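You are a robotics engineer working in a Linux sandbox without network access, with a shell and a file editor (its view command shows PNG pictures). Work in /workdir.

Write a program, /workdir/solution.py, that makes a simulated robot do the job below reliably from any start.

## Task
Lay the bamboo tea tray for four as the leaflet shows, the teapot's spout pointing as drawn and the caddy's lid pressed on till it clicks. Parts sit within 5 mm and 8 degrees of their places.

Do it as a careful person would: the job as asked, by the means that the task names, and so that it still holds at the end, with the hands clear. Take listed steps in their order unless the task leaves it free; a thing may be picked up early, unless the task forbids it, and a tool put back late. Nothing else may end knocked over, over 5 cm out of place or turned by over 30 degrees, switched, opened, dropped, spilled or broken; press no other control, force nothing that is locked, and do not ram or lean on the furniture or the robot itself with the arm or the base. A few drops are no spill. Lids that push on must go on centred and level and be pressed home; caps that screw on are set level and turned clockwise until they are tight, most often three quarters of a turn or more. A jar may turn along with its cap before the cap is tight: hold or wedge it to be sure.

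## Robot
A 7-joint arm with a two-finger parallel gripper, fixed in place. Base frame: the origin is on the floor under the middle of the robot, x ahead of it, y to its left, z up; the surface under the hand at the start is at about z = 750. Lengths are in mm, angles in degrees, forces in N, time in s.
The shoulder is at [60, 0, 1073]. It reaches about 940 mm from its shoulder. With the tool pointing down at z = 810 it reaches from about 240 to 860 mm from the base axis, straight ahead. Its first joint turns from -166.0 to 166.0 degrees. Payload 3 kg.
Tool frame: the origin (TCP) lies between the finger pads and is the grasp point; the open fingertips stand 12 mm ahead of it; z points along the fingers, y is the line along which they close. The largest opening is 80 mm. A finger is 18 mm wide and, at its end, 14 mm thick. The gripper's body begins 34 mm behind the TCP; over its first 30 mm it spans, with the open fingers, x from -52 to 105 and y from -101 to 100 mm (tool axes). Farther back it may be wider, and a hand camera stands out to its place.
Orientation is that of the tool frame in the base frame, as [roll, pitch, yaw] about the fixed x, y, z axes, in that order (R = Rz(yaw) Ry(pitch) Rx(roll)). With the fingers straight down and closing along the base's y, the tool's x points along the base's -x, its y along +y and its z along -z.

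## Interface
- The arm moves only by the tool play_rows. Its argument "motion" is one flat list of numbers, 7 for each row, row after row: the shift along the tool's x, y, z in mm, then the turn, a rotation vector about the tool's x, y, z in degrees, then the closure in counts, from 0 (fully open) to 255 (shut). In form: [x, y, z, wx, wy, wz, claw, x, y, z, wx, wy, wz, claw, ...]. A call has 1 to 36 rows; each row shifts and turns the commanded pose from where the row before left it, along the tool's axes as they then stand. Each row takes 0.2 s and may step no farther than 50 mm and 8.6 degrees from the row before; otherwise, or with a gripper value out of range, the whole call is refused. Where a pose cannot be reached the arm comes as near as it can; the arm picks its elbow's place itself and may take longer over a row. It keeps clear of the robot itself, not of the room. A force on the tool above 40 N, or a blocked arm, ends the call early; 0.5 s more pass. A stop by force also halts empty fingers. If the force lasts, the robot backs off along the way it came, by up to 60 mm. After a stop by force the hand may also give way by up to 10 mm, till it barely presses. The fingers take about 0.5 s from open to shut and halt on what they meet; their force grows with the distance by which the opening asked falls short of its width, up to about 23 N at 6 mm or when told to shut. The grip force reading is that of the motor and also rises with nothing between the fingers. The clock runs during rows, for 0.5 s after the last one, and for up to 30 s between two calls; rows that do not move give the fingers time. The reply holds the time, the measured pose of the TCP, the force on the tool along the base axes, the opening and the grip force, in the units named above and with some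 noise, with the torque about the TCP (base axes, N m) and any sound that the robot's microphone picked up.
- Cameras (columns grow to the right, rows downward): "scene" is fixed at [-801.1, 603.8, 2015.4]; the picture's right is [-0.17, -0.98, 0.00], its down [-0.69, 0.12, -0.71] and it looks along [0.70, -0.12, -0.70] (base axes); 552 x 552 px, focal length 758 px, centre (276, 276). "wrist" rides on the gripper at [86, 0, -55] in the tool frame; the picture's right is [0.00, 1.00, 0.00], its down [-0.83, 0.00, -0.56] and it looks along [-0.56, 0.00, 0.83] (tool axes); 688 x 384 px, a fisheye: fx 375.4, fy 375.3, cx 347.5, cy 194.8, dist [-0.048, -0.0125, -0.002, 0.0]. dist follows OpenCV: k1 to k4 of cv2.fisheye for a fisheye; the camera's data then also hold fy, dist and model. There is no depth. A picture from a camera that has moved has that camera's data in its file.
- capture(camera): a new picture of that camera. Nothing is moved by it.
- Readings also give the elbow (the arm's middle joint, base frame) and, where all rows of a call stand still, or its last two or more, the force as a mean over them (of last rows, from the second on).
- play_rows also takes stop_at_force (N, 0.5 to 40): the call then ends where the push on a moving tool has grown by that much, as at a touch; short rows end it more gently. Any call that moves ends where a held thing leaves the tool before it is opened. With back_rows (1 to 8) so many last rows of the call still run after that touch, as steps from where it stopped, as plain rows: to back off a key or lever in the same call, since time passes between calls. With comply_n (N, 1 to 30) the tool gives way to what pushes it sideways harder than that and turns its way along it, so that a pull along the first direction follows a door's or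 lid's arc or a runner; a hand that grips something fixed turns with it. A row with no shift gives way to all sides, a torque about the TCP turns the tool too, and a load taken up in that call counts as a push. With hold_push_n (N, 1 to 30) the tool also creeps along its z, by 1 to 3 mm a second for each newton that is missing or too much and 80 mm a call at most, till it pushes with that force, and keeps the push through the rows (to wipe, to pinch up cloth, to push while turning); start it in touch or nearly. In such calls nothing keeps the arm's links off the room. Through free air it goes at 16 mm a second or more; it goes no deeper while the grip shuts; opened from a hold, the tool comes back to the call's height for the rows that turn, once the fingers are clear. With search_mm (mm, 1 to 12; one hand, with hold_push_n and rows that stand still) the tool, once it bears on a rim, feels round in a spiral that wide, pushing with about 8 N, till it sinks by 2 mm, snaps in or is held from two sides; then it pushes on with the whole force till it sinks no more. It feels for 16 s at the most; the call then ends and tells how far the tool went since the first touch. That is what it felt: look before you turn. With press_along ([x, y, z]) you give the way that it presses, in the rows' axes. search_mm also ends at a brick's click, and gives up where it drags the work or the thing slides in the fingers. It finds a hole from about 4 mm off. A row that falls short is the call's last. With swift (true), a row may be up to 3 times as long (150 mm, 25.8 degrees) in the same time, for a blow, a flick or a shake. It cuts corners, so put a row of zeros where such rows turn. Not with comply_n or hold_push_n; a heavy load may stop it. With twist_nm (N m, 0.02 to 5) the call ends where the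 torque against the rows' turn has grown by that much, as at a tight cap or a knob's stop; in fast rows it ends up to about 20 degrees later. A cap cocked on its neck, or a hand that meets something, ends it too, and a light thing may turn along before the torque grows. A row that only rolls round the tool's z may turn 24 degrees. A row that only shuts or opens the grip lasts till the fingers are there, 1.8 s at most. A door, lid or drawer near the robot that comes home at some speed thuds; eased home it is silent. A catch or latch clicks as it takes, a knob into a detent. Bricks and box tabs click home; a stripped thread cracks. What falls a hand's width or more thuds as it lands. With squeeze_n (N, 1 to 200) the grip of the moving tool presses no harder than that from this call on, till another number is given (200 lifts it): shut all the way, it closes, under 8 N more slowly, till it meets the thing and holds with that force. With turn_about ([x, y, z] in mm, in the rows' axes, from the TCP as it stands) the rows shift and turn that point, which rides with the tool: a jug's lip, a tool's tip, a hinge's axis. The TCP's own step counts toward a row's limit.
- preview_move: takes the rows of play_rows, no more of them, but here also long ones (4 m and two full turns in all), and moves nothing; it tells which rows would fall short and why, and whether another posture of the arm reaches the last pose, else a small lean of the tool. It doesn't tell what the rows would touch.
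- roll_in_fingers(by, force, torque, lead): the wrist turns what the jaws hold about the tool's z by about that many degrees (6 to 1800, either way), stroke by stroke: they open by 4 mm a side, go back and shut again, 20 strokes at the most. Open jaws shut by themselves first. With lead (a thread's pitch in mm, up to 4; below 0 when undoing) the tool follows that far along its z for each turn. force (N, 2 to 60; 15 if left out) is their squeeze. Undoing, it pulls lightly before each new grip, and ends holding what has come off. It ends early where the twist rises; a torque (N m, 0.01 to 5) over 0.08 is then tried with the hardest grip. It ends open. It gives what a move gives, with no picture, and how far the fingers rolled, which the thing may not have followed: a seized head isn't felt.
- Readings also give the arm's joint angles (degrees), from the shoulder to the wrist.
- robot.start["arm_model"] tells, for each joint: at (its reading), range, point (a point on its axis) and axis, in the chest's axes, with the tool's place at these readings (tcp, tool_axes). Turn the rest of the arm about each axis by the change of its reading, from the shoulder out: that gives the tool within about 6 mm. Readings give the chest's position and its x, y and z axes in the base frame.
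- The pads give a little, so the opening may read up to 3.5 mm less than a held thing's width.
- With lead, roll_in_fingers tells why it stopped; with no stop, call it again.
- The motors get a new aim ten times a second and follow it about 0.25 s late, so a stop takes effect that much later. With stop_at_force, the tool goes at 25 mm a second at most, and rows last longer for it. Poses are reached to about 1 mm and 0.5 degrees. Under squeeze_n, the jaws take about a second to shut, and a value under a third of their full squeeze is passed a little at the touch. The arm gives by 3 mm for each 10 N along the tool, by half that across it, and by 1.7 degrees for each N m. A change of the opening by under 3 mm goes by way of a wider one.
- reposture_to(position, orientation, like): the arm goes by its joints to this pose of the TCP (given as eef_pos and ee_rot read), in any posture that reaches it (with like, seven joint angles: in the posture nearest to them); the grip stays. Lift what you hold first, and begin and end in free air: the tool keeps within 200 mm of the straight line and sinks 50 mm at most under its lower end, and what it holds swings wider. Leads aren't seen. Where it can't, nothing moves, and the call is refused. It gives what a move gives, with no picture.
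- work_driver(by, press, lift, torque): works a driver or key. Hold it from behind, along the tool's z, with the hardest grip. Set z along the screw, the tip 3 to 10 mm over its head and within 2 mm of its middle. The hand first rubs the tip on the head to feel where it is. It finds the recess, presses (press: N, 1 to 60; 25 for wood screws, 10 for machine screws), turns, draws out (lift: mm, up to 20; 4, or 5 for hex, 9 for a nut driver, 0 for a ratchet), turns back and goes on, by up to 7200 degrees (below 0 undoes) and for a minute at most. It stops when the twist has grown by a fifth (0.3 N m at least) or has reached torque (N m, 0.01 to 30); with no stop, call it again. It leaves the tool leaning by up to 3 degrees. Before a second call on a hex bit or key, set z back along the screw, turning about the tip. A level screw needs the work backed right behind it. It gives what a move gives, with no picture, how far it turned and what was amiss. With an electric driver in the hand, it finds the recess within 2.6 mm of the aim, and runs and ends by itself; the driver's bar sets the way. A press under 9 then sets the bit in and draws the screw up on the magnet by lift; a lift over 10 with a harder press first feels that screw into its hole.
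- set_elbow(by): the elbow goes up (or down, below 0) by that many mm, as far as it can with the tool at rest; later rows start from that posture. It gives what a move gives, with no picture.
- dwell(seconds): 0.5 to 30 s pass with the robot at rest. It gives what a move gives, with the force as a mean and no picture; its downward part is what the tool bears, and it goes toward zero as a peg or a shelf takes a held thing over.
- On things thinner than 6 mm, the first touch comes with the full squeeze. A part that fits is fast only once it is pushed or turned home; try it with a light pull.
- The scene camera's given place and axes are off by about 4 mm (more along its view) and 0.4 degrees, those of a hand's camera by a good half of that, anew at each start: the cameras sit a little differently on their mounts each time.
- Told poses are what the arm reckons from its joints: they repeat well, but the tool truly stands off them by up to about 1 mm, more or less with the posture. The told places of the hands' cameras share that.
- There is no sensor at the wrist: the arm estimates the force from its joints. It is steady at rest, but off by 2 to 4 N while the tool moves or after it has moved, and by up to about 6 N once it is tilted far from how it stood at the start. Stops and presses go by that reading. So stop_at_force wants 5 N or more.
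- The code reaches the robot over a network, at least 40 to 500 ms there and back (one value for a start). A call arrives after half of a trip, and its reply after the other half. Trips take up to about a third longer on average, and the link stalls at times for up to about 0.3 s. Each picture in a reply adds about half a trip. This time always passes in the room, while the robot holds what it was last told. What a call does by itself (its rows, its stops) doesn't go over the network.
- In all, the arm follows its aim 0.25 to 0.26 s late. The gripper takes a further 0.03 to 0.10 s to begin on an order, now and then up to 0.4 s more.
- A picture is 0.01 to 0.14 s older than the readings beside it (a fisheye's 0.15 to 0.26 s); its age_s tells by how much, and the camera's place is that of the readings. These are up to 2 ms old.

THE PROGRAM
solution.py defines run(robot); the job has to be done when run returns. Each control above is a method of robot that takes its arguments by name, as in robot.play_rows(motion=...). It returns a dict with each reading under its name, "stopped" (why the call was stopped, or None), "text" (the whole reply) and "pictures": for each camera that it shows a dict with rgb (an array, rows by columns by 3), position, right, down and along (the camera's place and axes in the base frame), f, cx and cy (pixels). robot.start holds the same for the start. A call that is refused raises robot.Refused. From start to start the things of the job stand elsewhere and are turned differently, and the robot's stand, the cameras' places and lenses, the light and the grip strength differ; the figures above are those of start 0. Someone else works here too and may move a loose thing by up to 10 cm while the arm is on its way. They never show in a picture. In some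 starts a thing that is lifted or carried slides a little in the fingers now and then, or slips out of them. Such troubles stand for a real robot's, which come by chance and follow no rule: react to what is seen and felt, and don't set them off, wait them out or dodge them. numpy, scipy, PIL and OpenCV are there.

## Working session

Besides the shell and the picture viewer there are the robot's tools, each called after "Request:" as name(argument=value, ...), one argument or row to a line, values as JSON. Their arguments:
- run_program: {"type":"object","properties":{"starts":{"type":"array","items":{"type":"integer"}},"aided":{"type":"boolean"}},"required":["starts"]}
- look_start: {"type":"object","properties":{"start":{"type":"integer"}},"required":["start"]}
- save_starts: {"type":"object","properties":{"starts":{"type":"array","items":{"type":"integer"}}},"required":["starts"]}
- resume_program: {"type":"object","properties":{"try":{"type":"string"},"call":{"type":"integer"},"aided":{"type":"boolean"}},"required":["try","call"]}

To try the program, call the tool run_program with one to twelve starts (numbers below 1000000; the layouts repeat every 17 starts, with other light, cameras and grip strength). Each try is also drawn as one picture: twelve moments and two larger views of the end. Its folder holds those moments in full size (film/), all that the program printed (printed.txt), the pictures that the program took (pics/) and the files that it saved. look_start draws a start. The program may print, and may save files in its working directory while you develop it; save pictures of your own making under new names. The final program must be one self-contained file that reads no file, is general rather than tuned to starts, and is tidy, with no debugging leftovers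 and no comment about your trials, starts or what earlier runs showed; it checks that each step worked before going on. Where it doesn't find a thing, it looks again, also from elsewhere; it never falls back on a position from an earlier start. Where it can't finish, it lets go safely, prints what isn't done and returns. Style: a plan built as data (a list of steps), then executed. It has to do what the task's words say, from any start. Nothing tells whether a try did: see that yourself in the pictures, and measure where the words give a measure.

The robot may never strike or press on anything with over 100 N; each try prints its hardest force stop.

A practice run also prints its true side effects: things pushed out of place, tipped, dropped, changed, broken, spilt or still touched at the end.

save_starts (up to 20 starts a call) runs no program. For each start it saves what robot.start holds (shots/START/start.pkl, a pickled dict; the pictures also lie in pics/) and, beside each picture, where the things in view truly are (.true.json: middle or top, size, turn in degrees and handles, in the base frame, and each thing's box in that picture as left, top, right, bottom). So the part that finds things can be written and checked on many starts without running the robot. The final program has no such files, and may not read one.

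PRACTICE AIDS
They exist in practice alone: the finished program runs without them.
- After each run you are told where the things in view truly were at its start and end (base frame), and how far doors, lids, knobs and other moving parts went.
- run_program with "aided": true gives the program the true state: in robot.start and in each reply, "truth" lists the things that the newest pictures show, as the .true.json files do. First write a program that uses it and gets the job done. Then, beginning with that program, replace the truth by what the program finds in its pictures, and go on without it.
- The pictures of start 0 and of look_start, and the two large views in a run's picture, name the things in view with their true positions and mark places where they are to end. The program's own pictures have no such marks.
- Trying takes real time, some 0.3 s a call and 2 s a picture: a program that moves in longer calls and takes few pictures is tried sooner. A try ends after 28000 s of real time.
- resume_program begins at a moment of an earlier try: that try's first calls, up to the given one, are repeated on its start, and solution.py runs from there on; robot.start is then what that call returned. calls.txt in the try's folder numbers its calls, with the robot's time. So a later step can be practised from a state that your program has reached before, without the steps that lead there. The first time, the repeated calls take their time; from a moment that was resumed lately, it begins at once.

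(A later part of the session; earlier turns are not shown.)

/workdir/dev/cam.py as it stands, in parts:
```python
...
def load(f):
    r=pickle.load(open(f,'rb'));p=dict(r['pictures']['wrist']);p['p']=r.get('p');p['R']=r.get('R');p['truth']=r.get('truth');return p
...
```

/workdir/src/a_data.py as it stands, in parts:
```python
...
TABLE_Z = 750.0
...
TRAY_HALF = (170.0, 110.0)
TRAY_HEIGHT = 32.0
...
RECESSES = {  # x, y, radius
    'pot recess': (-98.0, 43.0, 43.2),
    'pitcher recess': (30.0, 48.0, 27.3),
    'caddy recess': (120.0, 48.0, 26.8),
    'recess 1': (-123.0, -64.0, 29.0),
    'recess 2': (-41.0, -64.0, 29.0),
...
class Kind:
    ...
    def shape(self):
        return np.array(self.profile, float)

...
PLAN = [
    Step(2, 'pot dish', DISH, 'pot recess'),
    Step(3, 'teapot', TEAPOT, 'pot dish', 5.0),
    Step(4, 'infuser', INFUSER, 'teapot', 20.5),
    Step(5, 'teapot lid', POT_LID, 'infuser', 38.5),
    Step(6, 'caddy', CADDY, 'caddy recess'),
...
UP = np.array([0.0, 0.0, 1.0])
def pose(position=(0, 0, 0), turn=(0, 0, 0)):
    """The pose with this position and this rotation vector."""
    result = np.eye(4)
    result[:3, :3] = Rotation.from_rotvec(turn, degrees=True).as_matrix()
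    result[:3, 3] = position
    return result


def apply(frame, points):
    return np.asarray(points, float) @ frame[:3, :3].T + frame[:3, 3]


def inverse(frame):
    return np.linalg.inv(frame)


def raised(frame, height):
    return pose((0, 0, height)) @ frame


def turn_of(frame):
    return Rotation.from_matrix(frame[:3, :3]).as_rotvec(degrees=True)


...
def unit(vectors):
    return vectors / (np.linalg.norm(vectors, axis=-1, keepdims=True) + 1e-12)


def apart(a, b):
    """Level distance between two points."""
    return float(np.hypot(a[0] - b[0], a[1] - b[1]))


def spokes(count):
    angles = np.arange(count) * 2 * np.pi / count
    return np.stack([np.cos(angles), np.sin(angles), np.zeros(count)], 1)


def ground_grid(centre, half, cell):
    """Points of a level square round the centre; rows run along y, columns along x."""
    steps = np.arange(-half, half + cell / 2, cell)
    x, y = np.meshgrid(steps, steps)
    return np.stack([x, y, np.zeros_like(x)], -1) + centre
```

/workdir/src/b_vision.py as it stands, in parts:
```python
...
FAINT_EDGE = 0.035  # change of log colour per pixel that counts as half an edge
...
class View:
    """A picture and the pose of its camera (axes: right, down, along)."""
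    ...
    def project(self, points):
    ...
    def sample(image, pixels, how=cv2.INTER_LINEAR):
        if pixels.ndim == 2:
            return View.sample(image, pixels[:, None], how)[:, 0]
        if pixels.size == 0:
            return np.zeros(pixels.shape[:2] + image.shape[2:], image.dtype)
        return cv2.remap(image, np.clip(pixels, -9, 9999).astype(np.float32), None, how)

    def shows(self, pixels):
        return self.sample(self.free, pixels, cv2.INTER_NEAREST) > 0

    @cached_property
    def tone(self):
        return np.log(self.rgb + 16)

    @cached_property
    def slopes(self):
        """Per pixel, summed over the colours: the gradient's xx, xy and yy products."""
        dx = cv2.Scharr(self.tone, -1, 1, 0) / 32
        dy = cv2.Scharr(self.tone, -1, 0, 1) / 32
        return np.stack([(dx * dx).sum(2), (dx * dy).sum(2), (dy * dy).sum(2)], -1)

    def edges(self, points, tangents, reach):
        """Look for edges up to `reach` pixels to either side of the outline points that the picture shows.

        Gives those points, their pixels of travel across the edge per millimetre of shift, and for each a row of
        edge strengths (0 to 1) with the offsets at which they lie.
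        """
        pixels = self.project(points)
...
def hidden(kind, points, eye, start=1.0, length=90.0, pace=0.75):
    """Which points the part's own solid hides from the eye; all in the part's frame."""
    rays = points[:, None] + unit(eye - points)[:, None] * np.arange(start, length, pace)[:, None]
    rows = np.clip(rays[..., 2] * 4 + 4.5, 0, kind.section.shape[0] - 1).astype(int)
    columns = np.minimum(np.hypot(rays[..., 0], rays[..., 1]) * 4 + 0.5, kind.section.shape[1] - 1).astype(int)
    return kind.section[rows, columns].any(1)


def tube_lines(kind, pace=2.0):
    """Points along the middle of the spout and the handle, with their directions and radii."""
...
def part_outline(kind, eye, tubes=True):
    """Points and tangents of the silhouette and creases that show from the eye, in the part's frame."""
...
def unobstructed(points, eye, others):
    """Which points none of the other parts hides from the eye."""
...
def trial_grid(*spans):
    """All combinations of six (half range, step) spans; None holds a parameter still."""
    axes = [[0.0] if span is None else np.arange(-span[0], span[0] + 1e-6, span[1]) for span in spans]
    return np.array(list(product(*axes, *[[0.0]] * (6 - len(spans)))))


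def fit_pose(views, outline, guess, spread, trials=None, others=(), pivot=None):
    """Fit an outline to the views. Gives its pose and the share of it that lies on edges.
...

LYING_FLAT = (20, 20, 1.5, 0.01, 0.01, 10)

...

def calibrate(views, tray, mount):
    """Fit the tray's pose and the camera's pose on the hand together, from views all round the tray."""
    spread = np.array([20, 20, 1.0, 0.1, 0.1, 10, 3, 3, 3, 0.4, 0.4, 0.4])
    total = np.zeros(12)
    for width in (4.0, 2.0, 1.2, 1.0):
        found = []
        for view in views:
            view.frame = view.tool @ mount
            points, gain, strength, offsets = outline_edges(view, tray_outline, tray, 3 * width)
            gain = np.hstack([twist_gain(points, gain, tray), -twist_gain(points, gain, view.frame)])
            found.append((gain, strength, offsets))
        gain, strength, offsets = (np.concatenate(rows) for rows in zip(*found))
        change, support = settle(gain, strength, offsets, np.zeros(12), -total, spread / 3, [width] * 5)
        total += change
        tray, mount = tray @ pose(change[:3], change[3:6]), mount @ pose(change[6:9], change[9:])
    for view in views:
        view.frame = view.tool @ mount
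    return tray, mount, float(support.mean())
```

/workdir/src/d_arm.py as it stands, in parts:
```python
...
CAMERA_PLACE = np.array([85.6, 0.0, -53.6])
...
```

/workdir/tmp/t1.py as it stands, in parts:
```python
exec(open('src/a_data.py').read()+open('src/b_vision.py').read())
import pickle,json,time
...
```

View /workdir/tmp/a.png

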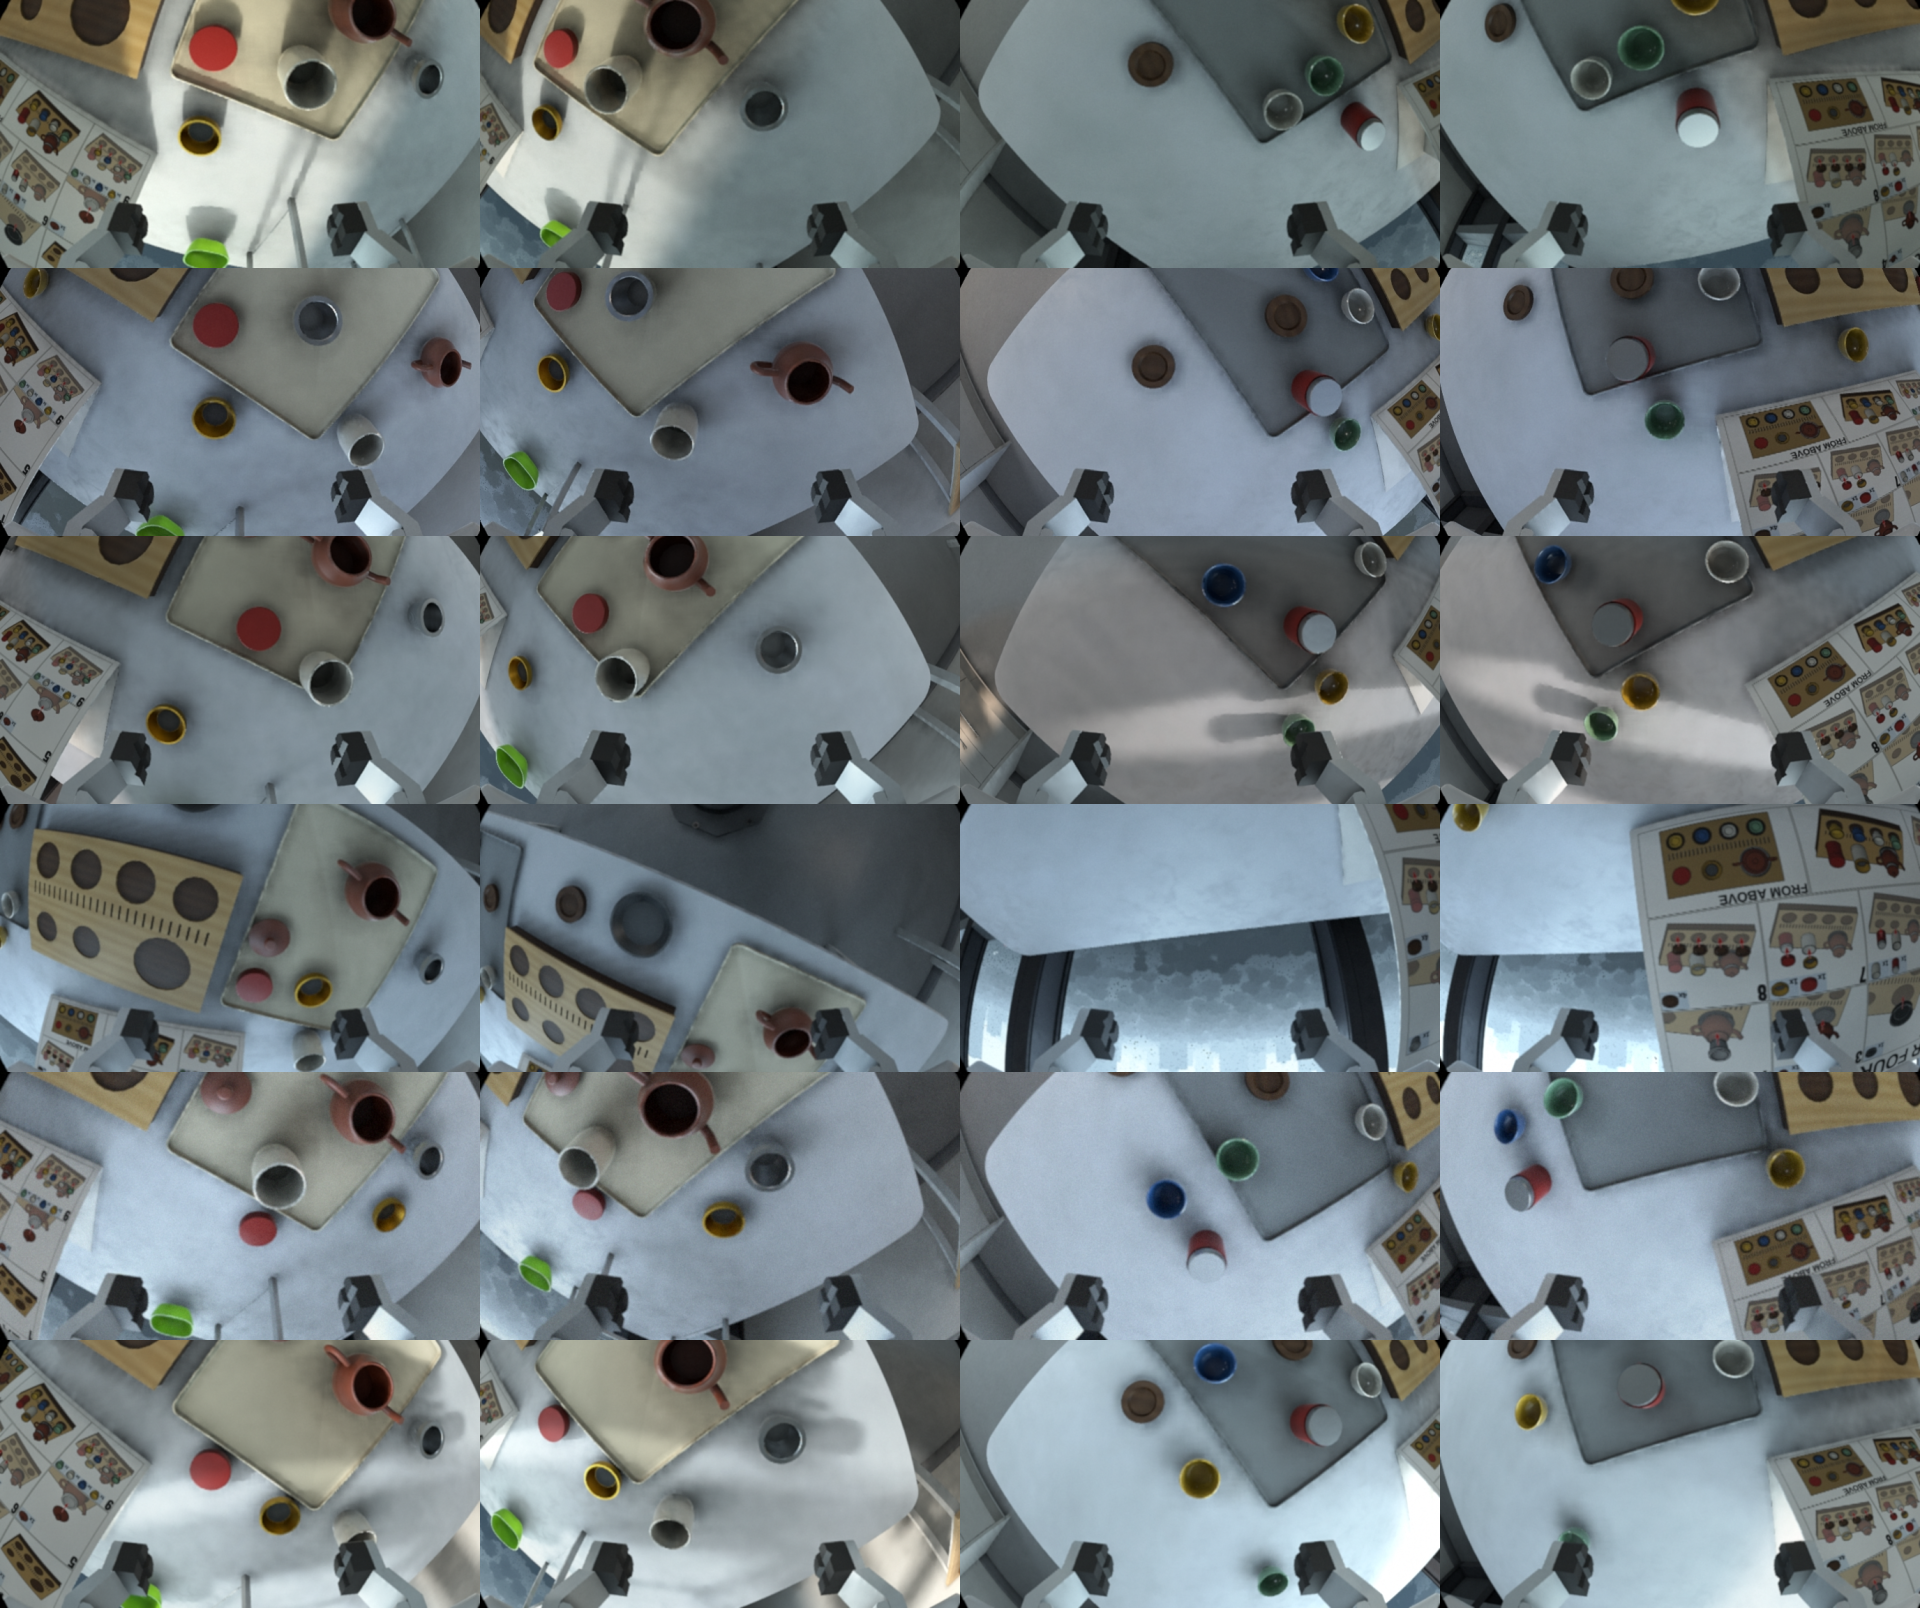

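```bash
cd /workdir; python3 - <<'E'
s=open('src/b_vision.py').read()
a=s.index("LYING_FLAT =");b=s.index("def calibrate")
s=s[:a]+'''TRAY_SEEN = 0.55  # least share of the tray's outline that must lie on edges


def fit_tray(views, guess, others=()):
    trials = trial_grid((10, 1), (10, 1), None, None, None, (3, 0.5))
    return fit_pose(views, tray_outline, guess, (20, 20, 1.5, 0.01, 0.01, 10), trials, others)


def tray_guesses(view):
    """The likeliest rough poses of the tray, from the pattern of its yellow wood."""
    cell = 5.0
    grid = ground_grid(UP * (TABLE_Z + TRAY_HEIGHT), (950, 950), cell)
    pixels = view.project(grid)
    yellow = view.tone @ np.float32([0.4, 0.6, -1])
    wood = np.clip((view.sample(yellow, pixels) - np.percentile(yellow, 20) - 0.33) / 0.1, -1, 1) * view.shows(pixels)
    patch = ground_grid(np.zeros(3), (225, 225), cell)
    guesses = []
    for yaw in range(0, 360, 3):
        x, y, _ = np.moveaxis(apply(pose(turn=(0, 0, -yaw)), patch), -1, 0)
        outside = np.maximum(abs(x) - TRAY_HALF[0], abs(y) - TRAY_HALF[1])
        pattern = np.select([outside < 0, outside < 15], [1.0, -1.0]).astype(np.float32)
        for cx, cy, radius in RECESSES.values():
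            pattern[np.hypot(x - cx, y - cy) < radius] = -1.5
        match = cv2.filter2D(wood, -1, pattern, borderType=cv2.BORDER_CONSTANT)
        guesses.append((float(match.max()), pose(grid[np.unravel_index(match.argmax(), match.shape)], (0, 0, yaw))))
    scores = np.array([score for score, _ in guesses])
    peaks = np.flatnonzero(scores == maximum_filter(scores, 9, mode='wrap'))
    return [guesses[k][1] for k in sorted(peaks, key=lambda k: -scores[k])[:4]]


def find_tray(view, others=()):
    """The tray's pose if the view shows it, else None."""
    tray, support = max((fit_tray([view], guess, others) for guess in tray_guesses(view)), key=lambda fit: fit[1])
    middles = apply(tray, [(x, y, 0) for x, y, _ in RECESSES.values()])
    return tray if support > TRAY_SEEN and view.shows(view.project(middles)).sum() >= 4 else None


'''+s[b:]
s=s.replace("spread = np.array([20, 20, 1.0, 0.1, 0.1, 10, 3, 3, 3, 0.4, 0.4, 0.4])","spread = np.array([10, 10, 0.02, 0.03, 0.03, 3, 1, 1, 2, 0.15, 0.15, 0.15])\n    tray = raised(tray, TABLE_Z + TRAY_HEIGHT - tray[2, 3])").replace("spread / 3","spread")
s=s.replace('''    @cached_property
    def slopes''','''    @cached_property
    def white(self):
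        """The tone of the table: that of the brighter among the pale pixels."""
        tones = self.tone[self.free > 0][::7]
        pale = tones[(abs(tones[:, 0] - tones[:, 1] + 0.05) < 0.2) & (abs(tones[:, 1] - tones[:, 2] + 0.1) < 0.2)]
        tones = pale if len(pale) > 200 else tones
        return np.median(tones[tones[:, 1] >= np.percentile(tones[:, 1], 40)], 0)

    @cached_property
    def slopes''')
open('src/b_vision.py','w').write(s)
s=open('src/a_data.py').read()
s=s.replace('''    """Points of a level square round the centre; rows run along y, columns along x."""
    steps = np.arange(-half, half + cell / 2, cell)
    x, y = np.meshgrid(steps, steps)''','''    """Points of a level rectangle round the centre; rows run along y, columns along x."""
    x, y = np.meshgrid(*(np.arange(-side, side + cell / 2, cell) for side in half))''')
open('src/a_data.py','w').write(s)
E
cat > src/c_find.py <<'E'
# ---------------------------------------------------------------- finding the parts

PART_SEEN = 0.4  # least merit of a part that is really there
UPRIGHT = (10, 10, 1.5, 0.01, 0.01, 5)


@dataclass(eq=False)
class Part:
    kind: Kind
    pose: np.ndarray
    merit: float = 0.0

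    @property
    def foot(self):
        return self.pose[:3, 3]

    @property
    def middle(self):
        return apply(self.pose, UP * self.kind.height / 2)


def best_views(views, point, count=4):
    showing = [view for view in views if view.shows(view.project(point + 12 * spokes(4))).all()]
    return sorted(showing, key=lambda view: np.linalg.norm(view.eye - point))[:count]


def colour_of(part, views, others=()):
    """Brightness, red over green and green over blue of the part's swatches, against the table."""
    rings = np.vstack([spokes(24) * r + UP * z for r, z in part.kind.swatch])
    tones = []
    for view in views:
        points = apply(part.pose, rings[~hidden(part.kind, rings, apply(inverse(part.pose), view.eye), start=2.0)])
        pixels = view.project(points[unobstructed(points, view.eye, others)])
        tones.append(view.sample(view.tone, pixels[view.shows(pixels)]) - view.white)
    red, green, blue = np.vstack(tones).T
    return np.median([(red + green + blue) / 3, red - green, green - blue], axis=1) if len(red) else np.full(3, 9.0)


def colour_doubt(kind, colour):
    """0 for a colour that suits the kind, growing as it strays. Glare and shade change strength more than hue."""
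    hue = np.array(kind.colour[1:])
    strength = np.clip(colour[1:] @ hue / (hue @ hue + 1e-6), 0.55, 1.5)
    stray = np.linalg.norm(colour[1:] - strength * hue)
    return 1.5 * max(stray - 0.1, 0) + 0.3 * max(abs(colour[0] - kind.colour[0]) - 0.45, 0)


def spout_turned(kind, frame, views):
    """The frame turned about its axis so that spout and handle lie on clay-coloured pixels."""
    line = tube_lines(kind)[0]
    line = line[np.hypot(line[:, 0], line[:, 1]) > kind.radius + 6]
    frames = [frame @ pose(turn=(0, 0, yaw)) for yaw in range(0, 360, 2)]
    points = np.array([apply(turned, line) for turned in frames])
    scores = np.zeros(len(frames))
    for view in views:
        pixels = view.project(points)
        tone = view.sample(view.tone, pixels) - view.white
        scores += (np.clip(tone[..., 0] - tone[..., 1] - 0.15, -0.15, 0.15) * view.shows(pixels)).sum(1)
    return frames[gaussian_filter1d(scores, 1.5, mode='wrap').argmax()]


def fit_part(kind, guess, views, others=(), span=4.0):
    """The upright part of this kind that the views show within `span` of the guess, with its merit."""
    views = best_views(views, apply(guess, UP * kind.height / 2))
    if not views:
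        return Part(kind, guess)
    trials = trial_grid((span, 0.5), (span, 0.5), (2, 2) if len(views) > 1 else None)
    found, support = fit_pose(views, lambda eye: part_outline(kind, eye, False), guess, UPRIGHT, trials, others)
    if kind.tubes and support > 0.25:
        turned, turns = spout_turned(kind, found, views), trial_grid(*[None] * 5, (8, 0.5))
        found, support = max((fit_pose(views, lambda eye: part_outline(kind, eye), turned @ pose(turn=(0, 0, flip)),
                                       UPRIGHT, turns, others) for flip in (0, 180)), key=lambda fit: fit[1])
    part = Part(kind, found)
    part.merit = support - colour_doubt(kind, colour_of(part, views, others))
    return part


def rim_spots(rim, views, grid, cell):
    """Places on the grid of feet over which the views show a level circle like this rim, the clearest first."""
    radius, height = rim
    flow, count = np.zeros((2,) + grid.shape[:2], np.float32), np.zeros(grid.shape[:2], np.float32)
    for view in views:
        pixels = view.project(grid + UP * height)
        flat = view.sample(view.tone, pixels)
        dx, dy = cv2.Scharr(flat, -1, 1, 0) / 32, cv2.Scharr(flat, -1, 0, 1) / 32
        xx, xy, yy = (dx * dx).sum(2), (dx * dy).sum(2), (dy * dy).sum(2)
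        weight = view.shows(pixels) * unit(view.eye - grid)[..., 2] ** 4
        flow += weight * np.array([xx - yy, 2 * xy]) / (xx + yy + (1.5 * FAINT_EDGE) ** 2)
        count += weight
    flow /= count + 0.15
    x, y, _ = np.moveaxis(ground_grid(0, [cell * np.ceil(radius / cell + 3)] * 2, cell), -1, 0)
    ring = np.exp(-0.5 * ((np.hypot(x, y) - radius) / 1.3) ** 2)
    ring = ring * np.exp(2j * np.arctan2(y, x)) / ring.sum()
    score = cv2.filter2D(flow[0], -1, ring.real.copy()) + cv2.filter2D(flow[1], -1, ring.imag.copy())
    peaks = (score == maximum_filter(score, 7)) & (score > 0.12)
    return grid[peaks][np.argsort(-score[peaks])]


def find_parts(wanted, views, area, half, known=(), tray=None):
    """Search a level rectangle of feet for parts of the wanted kinds, leaving out known parts and the tray."""
    cell = 2.0
    grid = apply(area, ground_grid(0, half, cell))
    spots = {rim: rim_spots(rim, views, grid, cell) for rim in {kind.rim for kind in wanted}}

    def vacant(kind, foot, parts):
        if tray is not None and (abs(apply(inverse(tray), foot)[:2]) < np.add(TRAY_HALF, 10)).all():
            return False
        return all(apart(foot, part.foot) > 0.75 * (kind.radius + part.kind.radius) for part in parts)

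    candidates = []
    for kind in dict.fromkeys(wanted):
        rough = [Part(kind, pose(foot)) for foot in spots[kind.rim] if vacant(kind, foot, known)][:30]
        rough = [part for part in rough
                 if colour_doubt(kind, colour_of(part, best_views(views, part.middle) or views)) < 0.3]
        candidates += [fit_part(kind, part.pose, views, known) for part in rough[:4 + 2 * wanted.count(kind)]]
    found, missing = [], list(wanted)
    for part in sorted(candidates, key=lambda part: -part.merit):
        if part.merit > PART_SEEN and part.kind in missing and vacant(part.kind, part.foot, found):
            found.append(part)
            missing.remove(part.kind)
    return found


E
cat > dev/h.py <<'E'
import glob,pickle,json,time,re,sys
exec(compile(''.join(open(f).read() for f in sorted(glob.glob('/workdir/src/*.py'))),'ALL','exec'))
np.set_printoptions(precision=2,suppress=True,linewidth=200)
def truth(n):
    T=[]
    for c in('scene','wrist'):
        for t in json.load(open(f'/workdir/shots/{n%17}/pics/000_{c}.true.json'))['things']:
            if t['centre'] not in [u['centre'] for u in T]: T.append(t)
    return T
E
cat > tmp/t2.py <<'E'
exec(open('dev/h.py').read())
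COL={}
_fp=fit_part;ALL=[]
def fit_part(*a,**k):
    p=_fp(*a,**k);ALL.append(p);return p
for f in sorted(glob.glob('runs/00[45]*/log.pkl')):
    n=int(re.search(r'start(\d+)',f)[1]);L=pickle.load(open(f,'rb'));T=truth(n)
    V=[View(p,t,o) for _,p,t,o in L]
    if n==12: print(find_tray(V[0]));continue
    mount=pose(CAMERA_PLACE,turn_of(inverse(V[0].tool)@V[0].frame))
    tray,m2,sup=calibrate(V[:4],find_tray(V[0]),mount)
    for v in V:v.frame=v.tool@m2
    print(n,tray[:3,3],m2[:3,3],turn_of(inverse(mount)@m2),round(sup,2),'perview',np.array([fit_tray([v],tray)[0][:3,3]-tray[:3,3] for v in V[:4]+[V[7]]]).ravel().round(1))
    t=time.time();ALL.clear()
    P=find_parts([s.kind for s in PLAN],V,tray@pose((0,20,-30)),(640,330),tray=tray)
    out=[]
    for p in P:
        tt=min(T,key=lambda t:apart(t['centre'],p.foot));e=p.foot-[*tt['centre'][:2],tt['foot_top_z'][0]]
        riv=max([q.merit for q in ALL if q.kind is not p.kind and apart(q.foot,p.foot)<30]+[0])
        out.append(f"{p.kind.name[:9]} {p.merit:.2f}/{riv:.2f} "+(','.join(f'{v:.0f}' for v in e) if p.kind.name.split()[-1] in tt['name'] and abs(e).max()<20 else '??'))
        COL.setdefault(p.kind.name,[]).append(colour_of(p,best_views(V,p.middle)))
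    print('  ',len(P),f'{time.time()-t:.0f}s',' | '.join(out),'FALSE',max([(round(q.merit,2),q.kind.name) for q in ALL if all(apart(q.foot,p.foot)>30 for p in P)]))
for k,c in COL.items():print(k,np.mean(c,0),np.std(c,0))
E
python3 tmp/t2.py
```

```text
1 [476.46 442.72 782.  ] [ 86.08   2.34 -55.35] [-0.36  0.26 -0.01] 0.83 perview [-0.1 -0.   0.4 -0.1  0.   0.1  0.1  0.  -0.1 -0.   0.  -0.  -0.1  0.3  0.3]
   16 7s coaster 0.66/0.36 -1,-1,-0 | coaster 0.65/0.37 -1,-0,-0 | caddy lid 0.64/0.00 ?? | caddy 0.59/0.30 -1,1,-0 | coaster 0.59/0.38 -1,0,0 | teapot li 0.58/0.23 -0,-1,0 | coaster 0.56/0.37 -0,-0,-0 | infuser 0.55/0.32 -1,-2,-1 | yellow cu 0.54/0.20 -1,0,1 | white cup 0.52/0.45 -1,-0,1 | pot dish 0.51/0.00 -1,-1,1 | green cup 0.50/0.27 -1,-0,1 | blue cup 0.49/0.00 -1,-0,-1 | strainer 0.45/0.25 -1,0,-1 | pitcher 0.42/0.19 -0,-1,-1 | teapot 0.41/0.20 -3,0,-0 FALSE (np.float64(-0.01), 'yellow cup')
10 [310.34 429.46 782.  ] [ 86.51   0.26 -56.19] [ 0.1  -0.2   0.08] 0.85 perview [-0.1 -0.   0.2 -0.1 -0.   0.1  0.1  0.1 -0.1 -0.   0.  -0.2  0.5 -0.1  0.4]
   16 7s coaster 0.75/0.38 -0,-0,-1 | coaster 0.73/0.42 0,-0,-0 | coaster 0.69/0.37 -0,-0,-0 | caddy lid 0.65/0.22 ?? | coaster 0.64/0.41 0,0,0 | white cup 0.63/0.55 -0,0,1 | pot dish 0.61/0.00 0,-0,0 | caddy 0.61/0.28 1,1,0 | infuser 0.59/0.30 1,-1,-1 | teapot li 0.58/0.40 0,0,-0 | yellow cu 0.54/0.20 -0,-1,0 | green cup 0.53/0.39 0,-0,0 | strainer 0.52/0.38 0,-0,0 | teapot 0.52/0.18 -3,0,0 | pitcher 0.49/0.23 1,-0,1 | blue cup 0.48/0.00 -0,0,1 FALSE (np.float64(0.09), 'yellow cup')
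11 [523.15 -16.02 782.  ] [ 83.67   0.91 -56.58] [-0.23  0.06  0.02] 0.85 perview [ 0.   0.   0.7 -0.2  0.1  0.2  0.1  0.  -0.1 -0.   0.1 -0.3  0.4 -0.3  0.2]
   16 7s caddy lid 0.72/0.27 ?? | coaster 0.72/0.34 0,0,-0 | coaster 0.69/0.29 0,-0,-0 | caddy 0.65/0.31 -0,0,0 | infuser 0.65/0.34 -0,0,-0 | coaster 0.65/0.34 -0,0,-0 | coaster 0.60/0.39 -0,0,-0 | strainer 0.59/0.39 1,-1,-0 | pot dish 0.58/0.01 -0,-0,0 | white cup 0.56/0.46 -1,0,1 | blue cup 0.54/0.00 -0,-0,-0 | pitcher 0.54/0.23 -0,-0,-0 | green cup 0.50/0.43 -1,-0,1 | teapot li 0.49/0.28 -0,-0,-0 | yellow cu 0.49/0.28 -1,-0,1 | teapot 0.46/0.19 -0,2,1 FALSE (0.16, 'pitcher')
[[  0.72   0.69   0.   445.88]
 [ -0.69   0.72   0.   488.97]
 [ -0.    -0.     1.   778.74]
 [  0.     0.     0.     1.  ]]
13 [623.4  133.81 782.  ] [ 81.19  -0.49 -49.25] [-0.17  0.12 -0.15] 0.79 perview [-0.2 -0.1  0.7 -0.1  0.2  0.3  0.   0.1 -0.1  0.   0.2 -0.4  0.  -0.1  0.8]
   14 7s coaster 0.58/0.37 -0,-1,-1 | coaster 0.58/0.39 -0,-0,-1 | coaster 0.57/0.36 -0,0,-1 | caddy lid 0.55/0.14 ?? | caddy 0.54/0.27 0,-2,-0 | coaster 0.53/0.44 -1,0,-0 | pot dish 0.47/0.00 -0,-0,-0 | green cup 0.47/0.29 -1,-1,-1 | blue cup 0.47/0.10 -1,-0,0 | strainer 0.45/0.35 0,1,0 | yellow cu 0.44/0.22 0,-0,0 | white cup 0.44/0.35 -0,-1,1 | infuser 0.44/0.29 0,-0,-0 | pitcher 0.41/0.20 2,1,-1 FALSE (0.37, 'teapot')
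2 [525.31 134.73 782.  ] [ 85.09  -0.47 -54.1 ] [-0.19  0.29  0.06] 0.82 perview [-0.2 -0.1  0.6 -0.1  0.2  0.2  0.1  0.1 -0.1 -0.   0.2 -0.4  0.6 -0.1  0.4]
   15 7s caddy lid 0.68/0.09 ?? | coaster 0.68/0.41 -0,0,-0 | coaster 0.65/0.43 -0,-0,-0 | coaster 0.65/0.36 -0,0,-0 | coaster 0.62/0.35 0,0,-0 | caddy 0.59/0.31 0,0,1 | yellow cu 0.55/0.03 -0,1,0 | pot dish 0.54/0.03 -1,-0,0 | infuser 0.51/0.33 -1,-1,-0 | green cup 0.50/0.33 -2,0,1 | white cup 0.49/0.40 -1,0,1 | pitcher 0.48/0.18 -0,2,-1 | teapot li 0.46/0.27 -1,-0,-1 | strainer 0.45/0.30 -0,1,-0 | blue cup 0.44/0.00 -0,-1,-1 FALSE (0.39, 'teapot')
6 [416.7  393.99 782.  ] [ 85.95   0.1  -55.4 ] [-0.3  -0.03 -0.05] 0.86 perview [-0.1 -0.1  0.2  0.   0.1  0.1  0.  -0.1 -0.1 -0.1  0.1 -0.1  0.4 -0.5  0.5]
   16 7s coaster 0.69/0.38 -0,-1,-1 | coaster 0.69/0.36 0,0,-1 | caddy lid 0.63/0.10 ?? | caddy 0.61/0.29 -0,-1,0 | coaster 0.59/0.39 -0,-2,-1 | teapot 0.57/0.24 1,0,1 | coaster 0.56/0.37 -0,-1,-2 | pitcher 0.56/0.28 1,0,0 | strainer 0.55/0.29 1,-0,0 | pot dish 0.55/0.02 0,-0,-0 | yellow cu 0.55/0.13 1,-0,0 | infuser 0.53/0.36 0,-0,0 | blue cup 0.49/0.00 0,0,-0 | green cup 0.46/0.33 0,-0,0 | teapot li 0.45/0.33 0,-0,-0 | white cup 0.45/0.35 -1,-1,1 FALSE (0.19, 'pot dish')
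coaster [-0.82  0.2   0.15] [0.08 0.01 0.02]
caddy lid [-0.58  0.67  0.01] [0.13 0.13 0.03]
caddy [-0.89  0.57  0.02] [0.07 0.04 0.01]
teapot lid [-0.57  0.31  0.06] [0.03 0.02 0.01]
infuser [-0.46 -0.01 -0.01] [0.09 0.01 0.01]
yellow cup [-0.52  0.16  0.45] [0.1  0.   0.03]
white cup [-0.18  0.01  0.03] [0.04 0.   0.01]
pot dish [-0.83 -0.01 -0.02] [0.04 0.01 0.01]
green cup [-0.37 -0.16  0.12] [0.16 0.03 0.02]
blue cup [-0.65 -0.2  -0.26] [0.06 0.02 0.02]
strainer [-0.57  0.19  0.62] [0.11 0.02 0.02]
pitcher [-0.06  0.03  0.05] [0.04 0.01 0.01]
teapot [-0.54  0.28  0.09] [0.05 0.   0.02]
```

```bash
cd /workdir; cat > tmp/t3.py <<'E'
exec(open('dev/h.py').read())
from scipy.optimize import minimize
V=[View(pickle.load(open(f,'rb'))['pictures']['wrist']) for f in sorted(glob.glob('runs/002_start0/shot*leaf.pkl'))]
for v in V: v.frame=v.frame@pose((0,0,-1.1),(.07,-.27,-.07));v.free[280:]=0;v.hp=cv2.GaussianBlur(v.tone[...,1],(0,0),3)-cv2.GaussianBlur(v.tone[...,1],(0,0),30)
tray=pose((416.2,395.1,749.2),(0,0,-45))
U,W=np.meshgrid(np.arange(-190,190,2.),np.arange(10,290,2.))
def plane(x,U,W): return apply(tray@pose((-15,x[0],0),(0,0,x[1])),np.stack([U,W*np.sin(np.radians(x[2])),W*np.cos(np.radians(x[2]))],-1))
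def cost(x):
    X=plane(x,U,W);S=[];M=[]
    for v in V[1:]:
        p=v.project(X);S.append(v.sample(v.hp,p));M.append(v.shows(p))
    S=np.array(S);M=np.array(M);m=(S*M).sum(0)/np.maximum(M.sum(0),1);return (((S-m)*M)**2).sum()/M.sum()
x=minimize(cost,[176,1,30],method='Powell').x;print(x)
U,W=np.meshgrid(np.arange(-225,225,.5),np.arange(325,-25,-.5));v=V[0]
im=(255*(v.sample(v.rgb,v.project(plane(x,U,W)))/255)**.6).astype(np.uint8);im[50::100]=(255,0,0);im[:,50::100]=(255,0,0)
L=pickle.load(open('runs/005_start6/log.pkl','rb'));V=[View(p,t,o) for _,p,t,o in L]
mount=pose(CAMERA_PLACE,turn_of(inverse(V[0].tool)@V[0].frame));tray,m2,sup=calibrate(V[:4],find_tray(V[0]),mount)
o=[]
for k,cx in((6,-325),(8,325)):
    v=V[k];v.frame=v.tool@m2;g=apply(tray,ground_grid(np.array([cx,-60,-21]),(175,200),400/699))[::-1];a=v.sample(v.rgb,v.project(g)).astype(np.uint8)
    for q in (-125,125): a[::6,int((q+175)*699/400)]=(255,0,0)
    for q in (-170,170): a[int((q+200)*699/400),::6]=(255,0,0)
    o.append(a)
cv2.imwrite('tmp/a.png',np.hstack([im,o[0]])[...,::-1]);
E
python3 tmp/t3.py
```

```text
[182.4    2.32  29.89]
```

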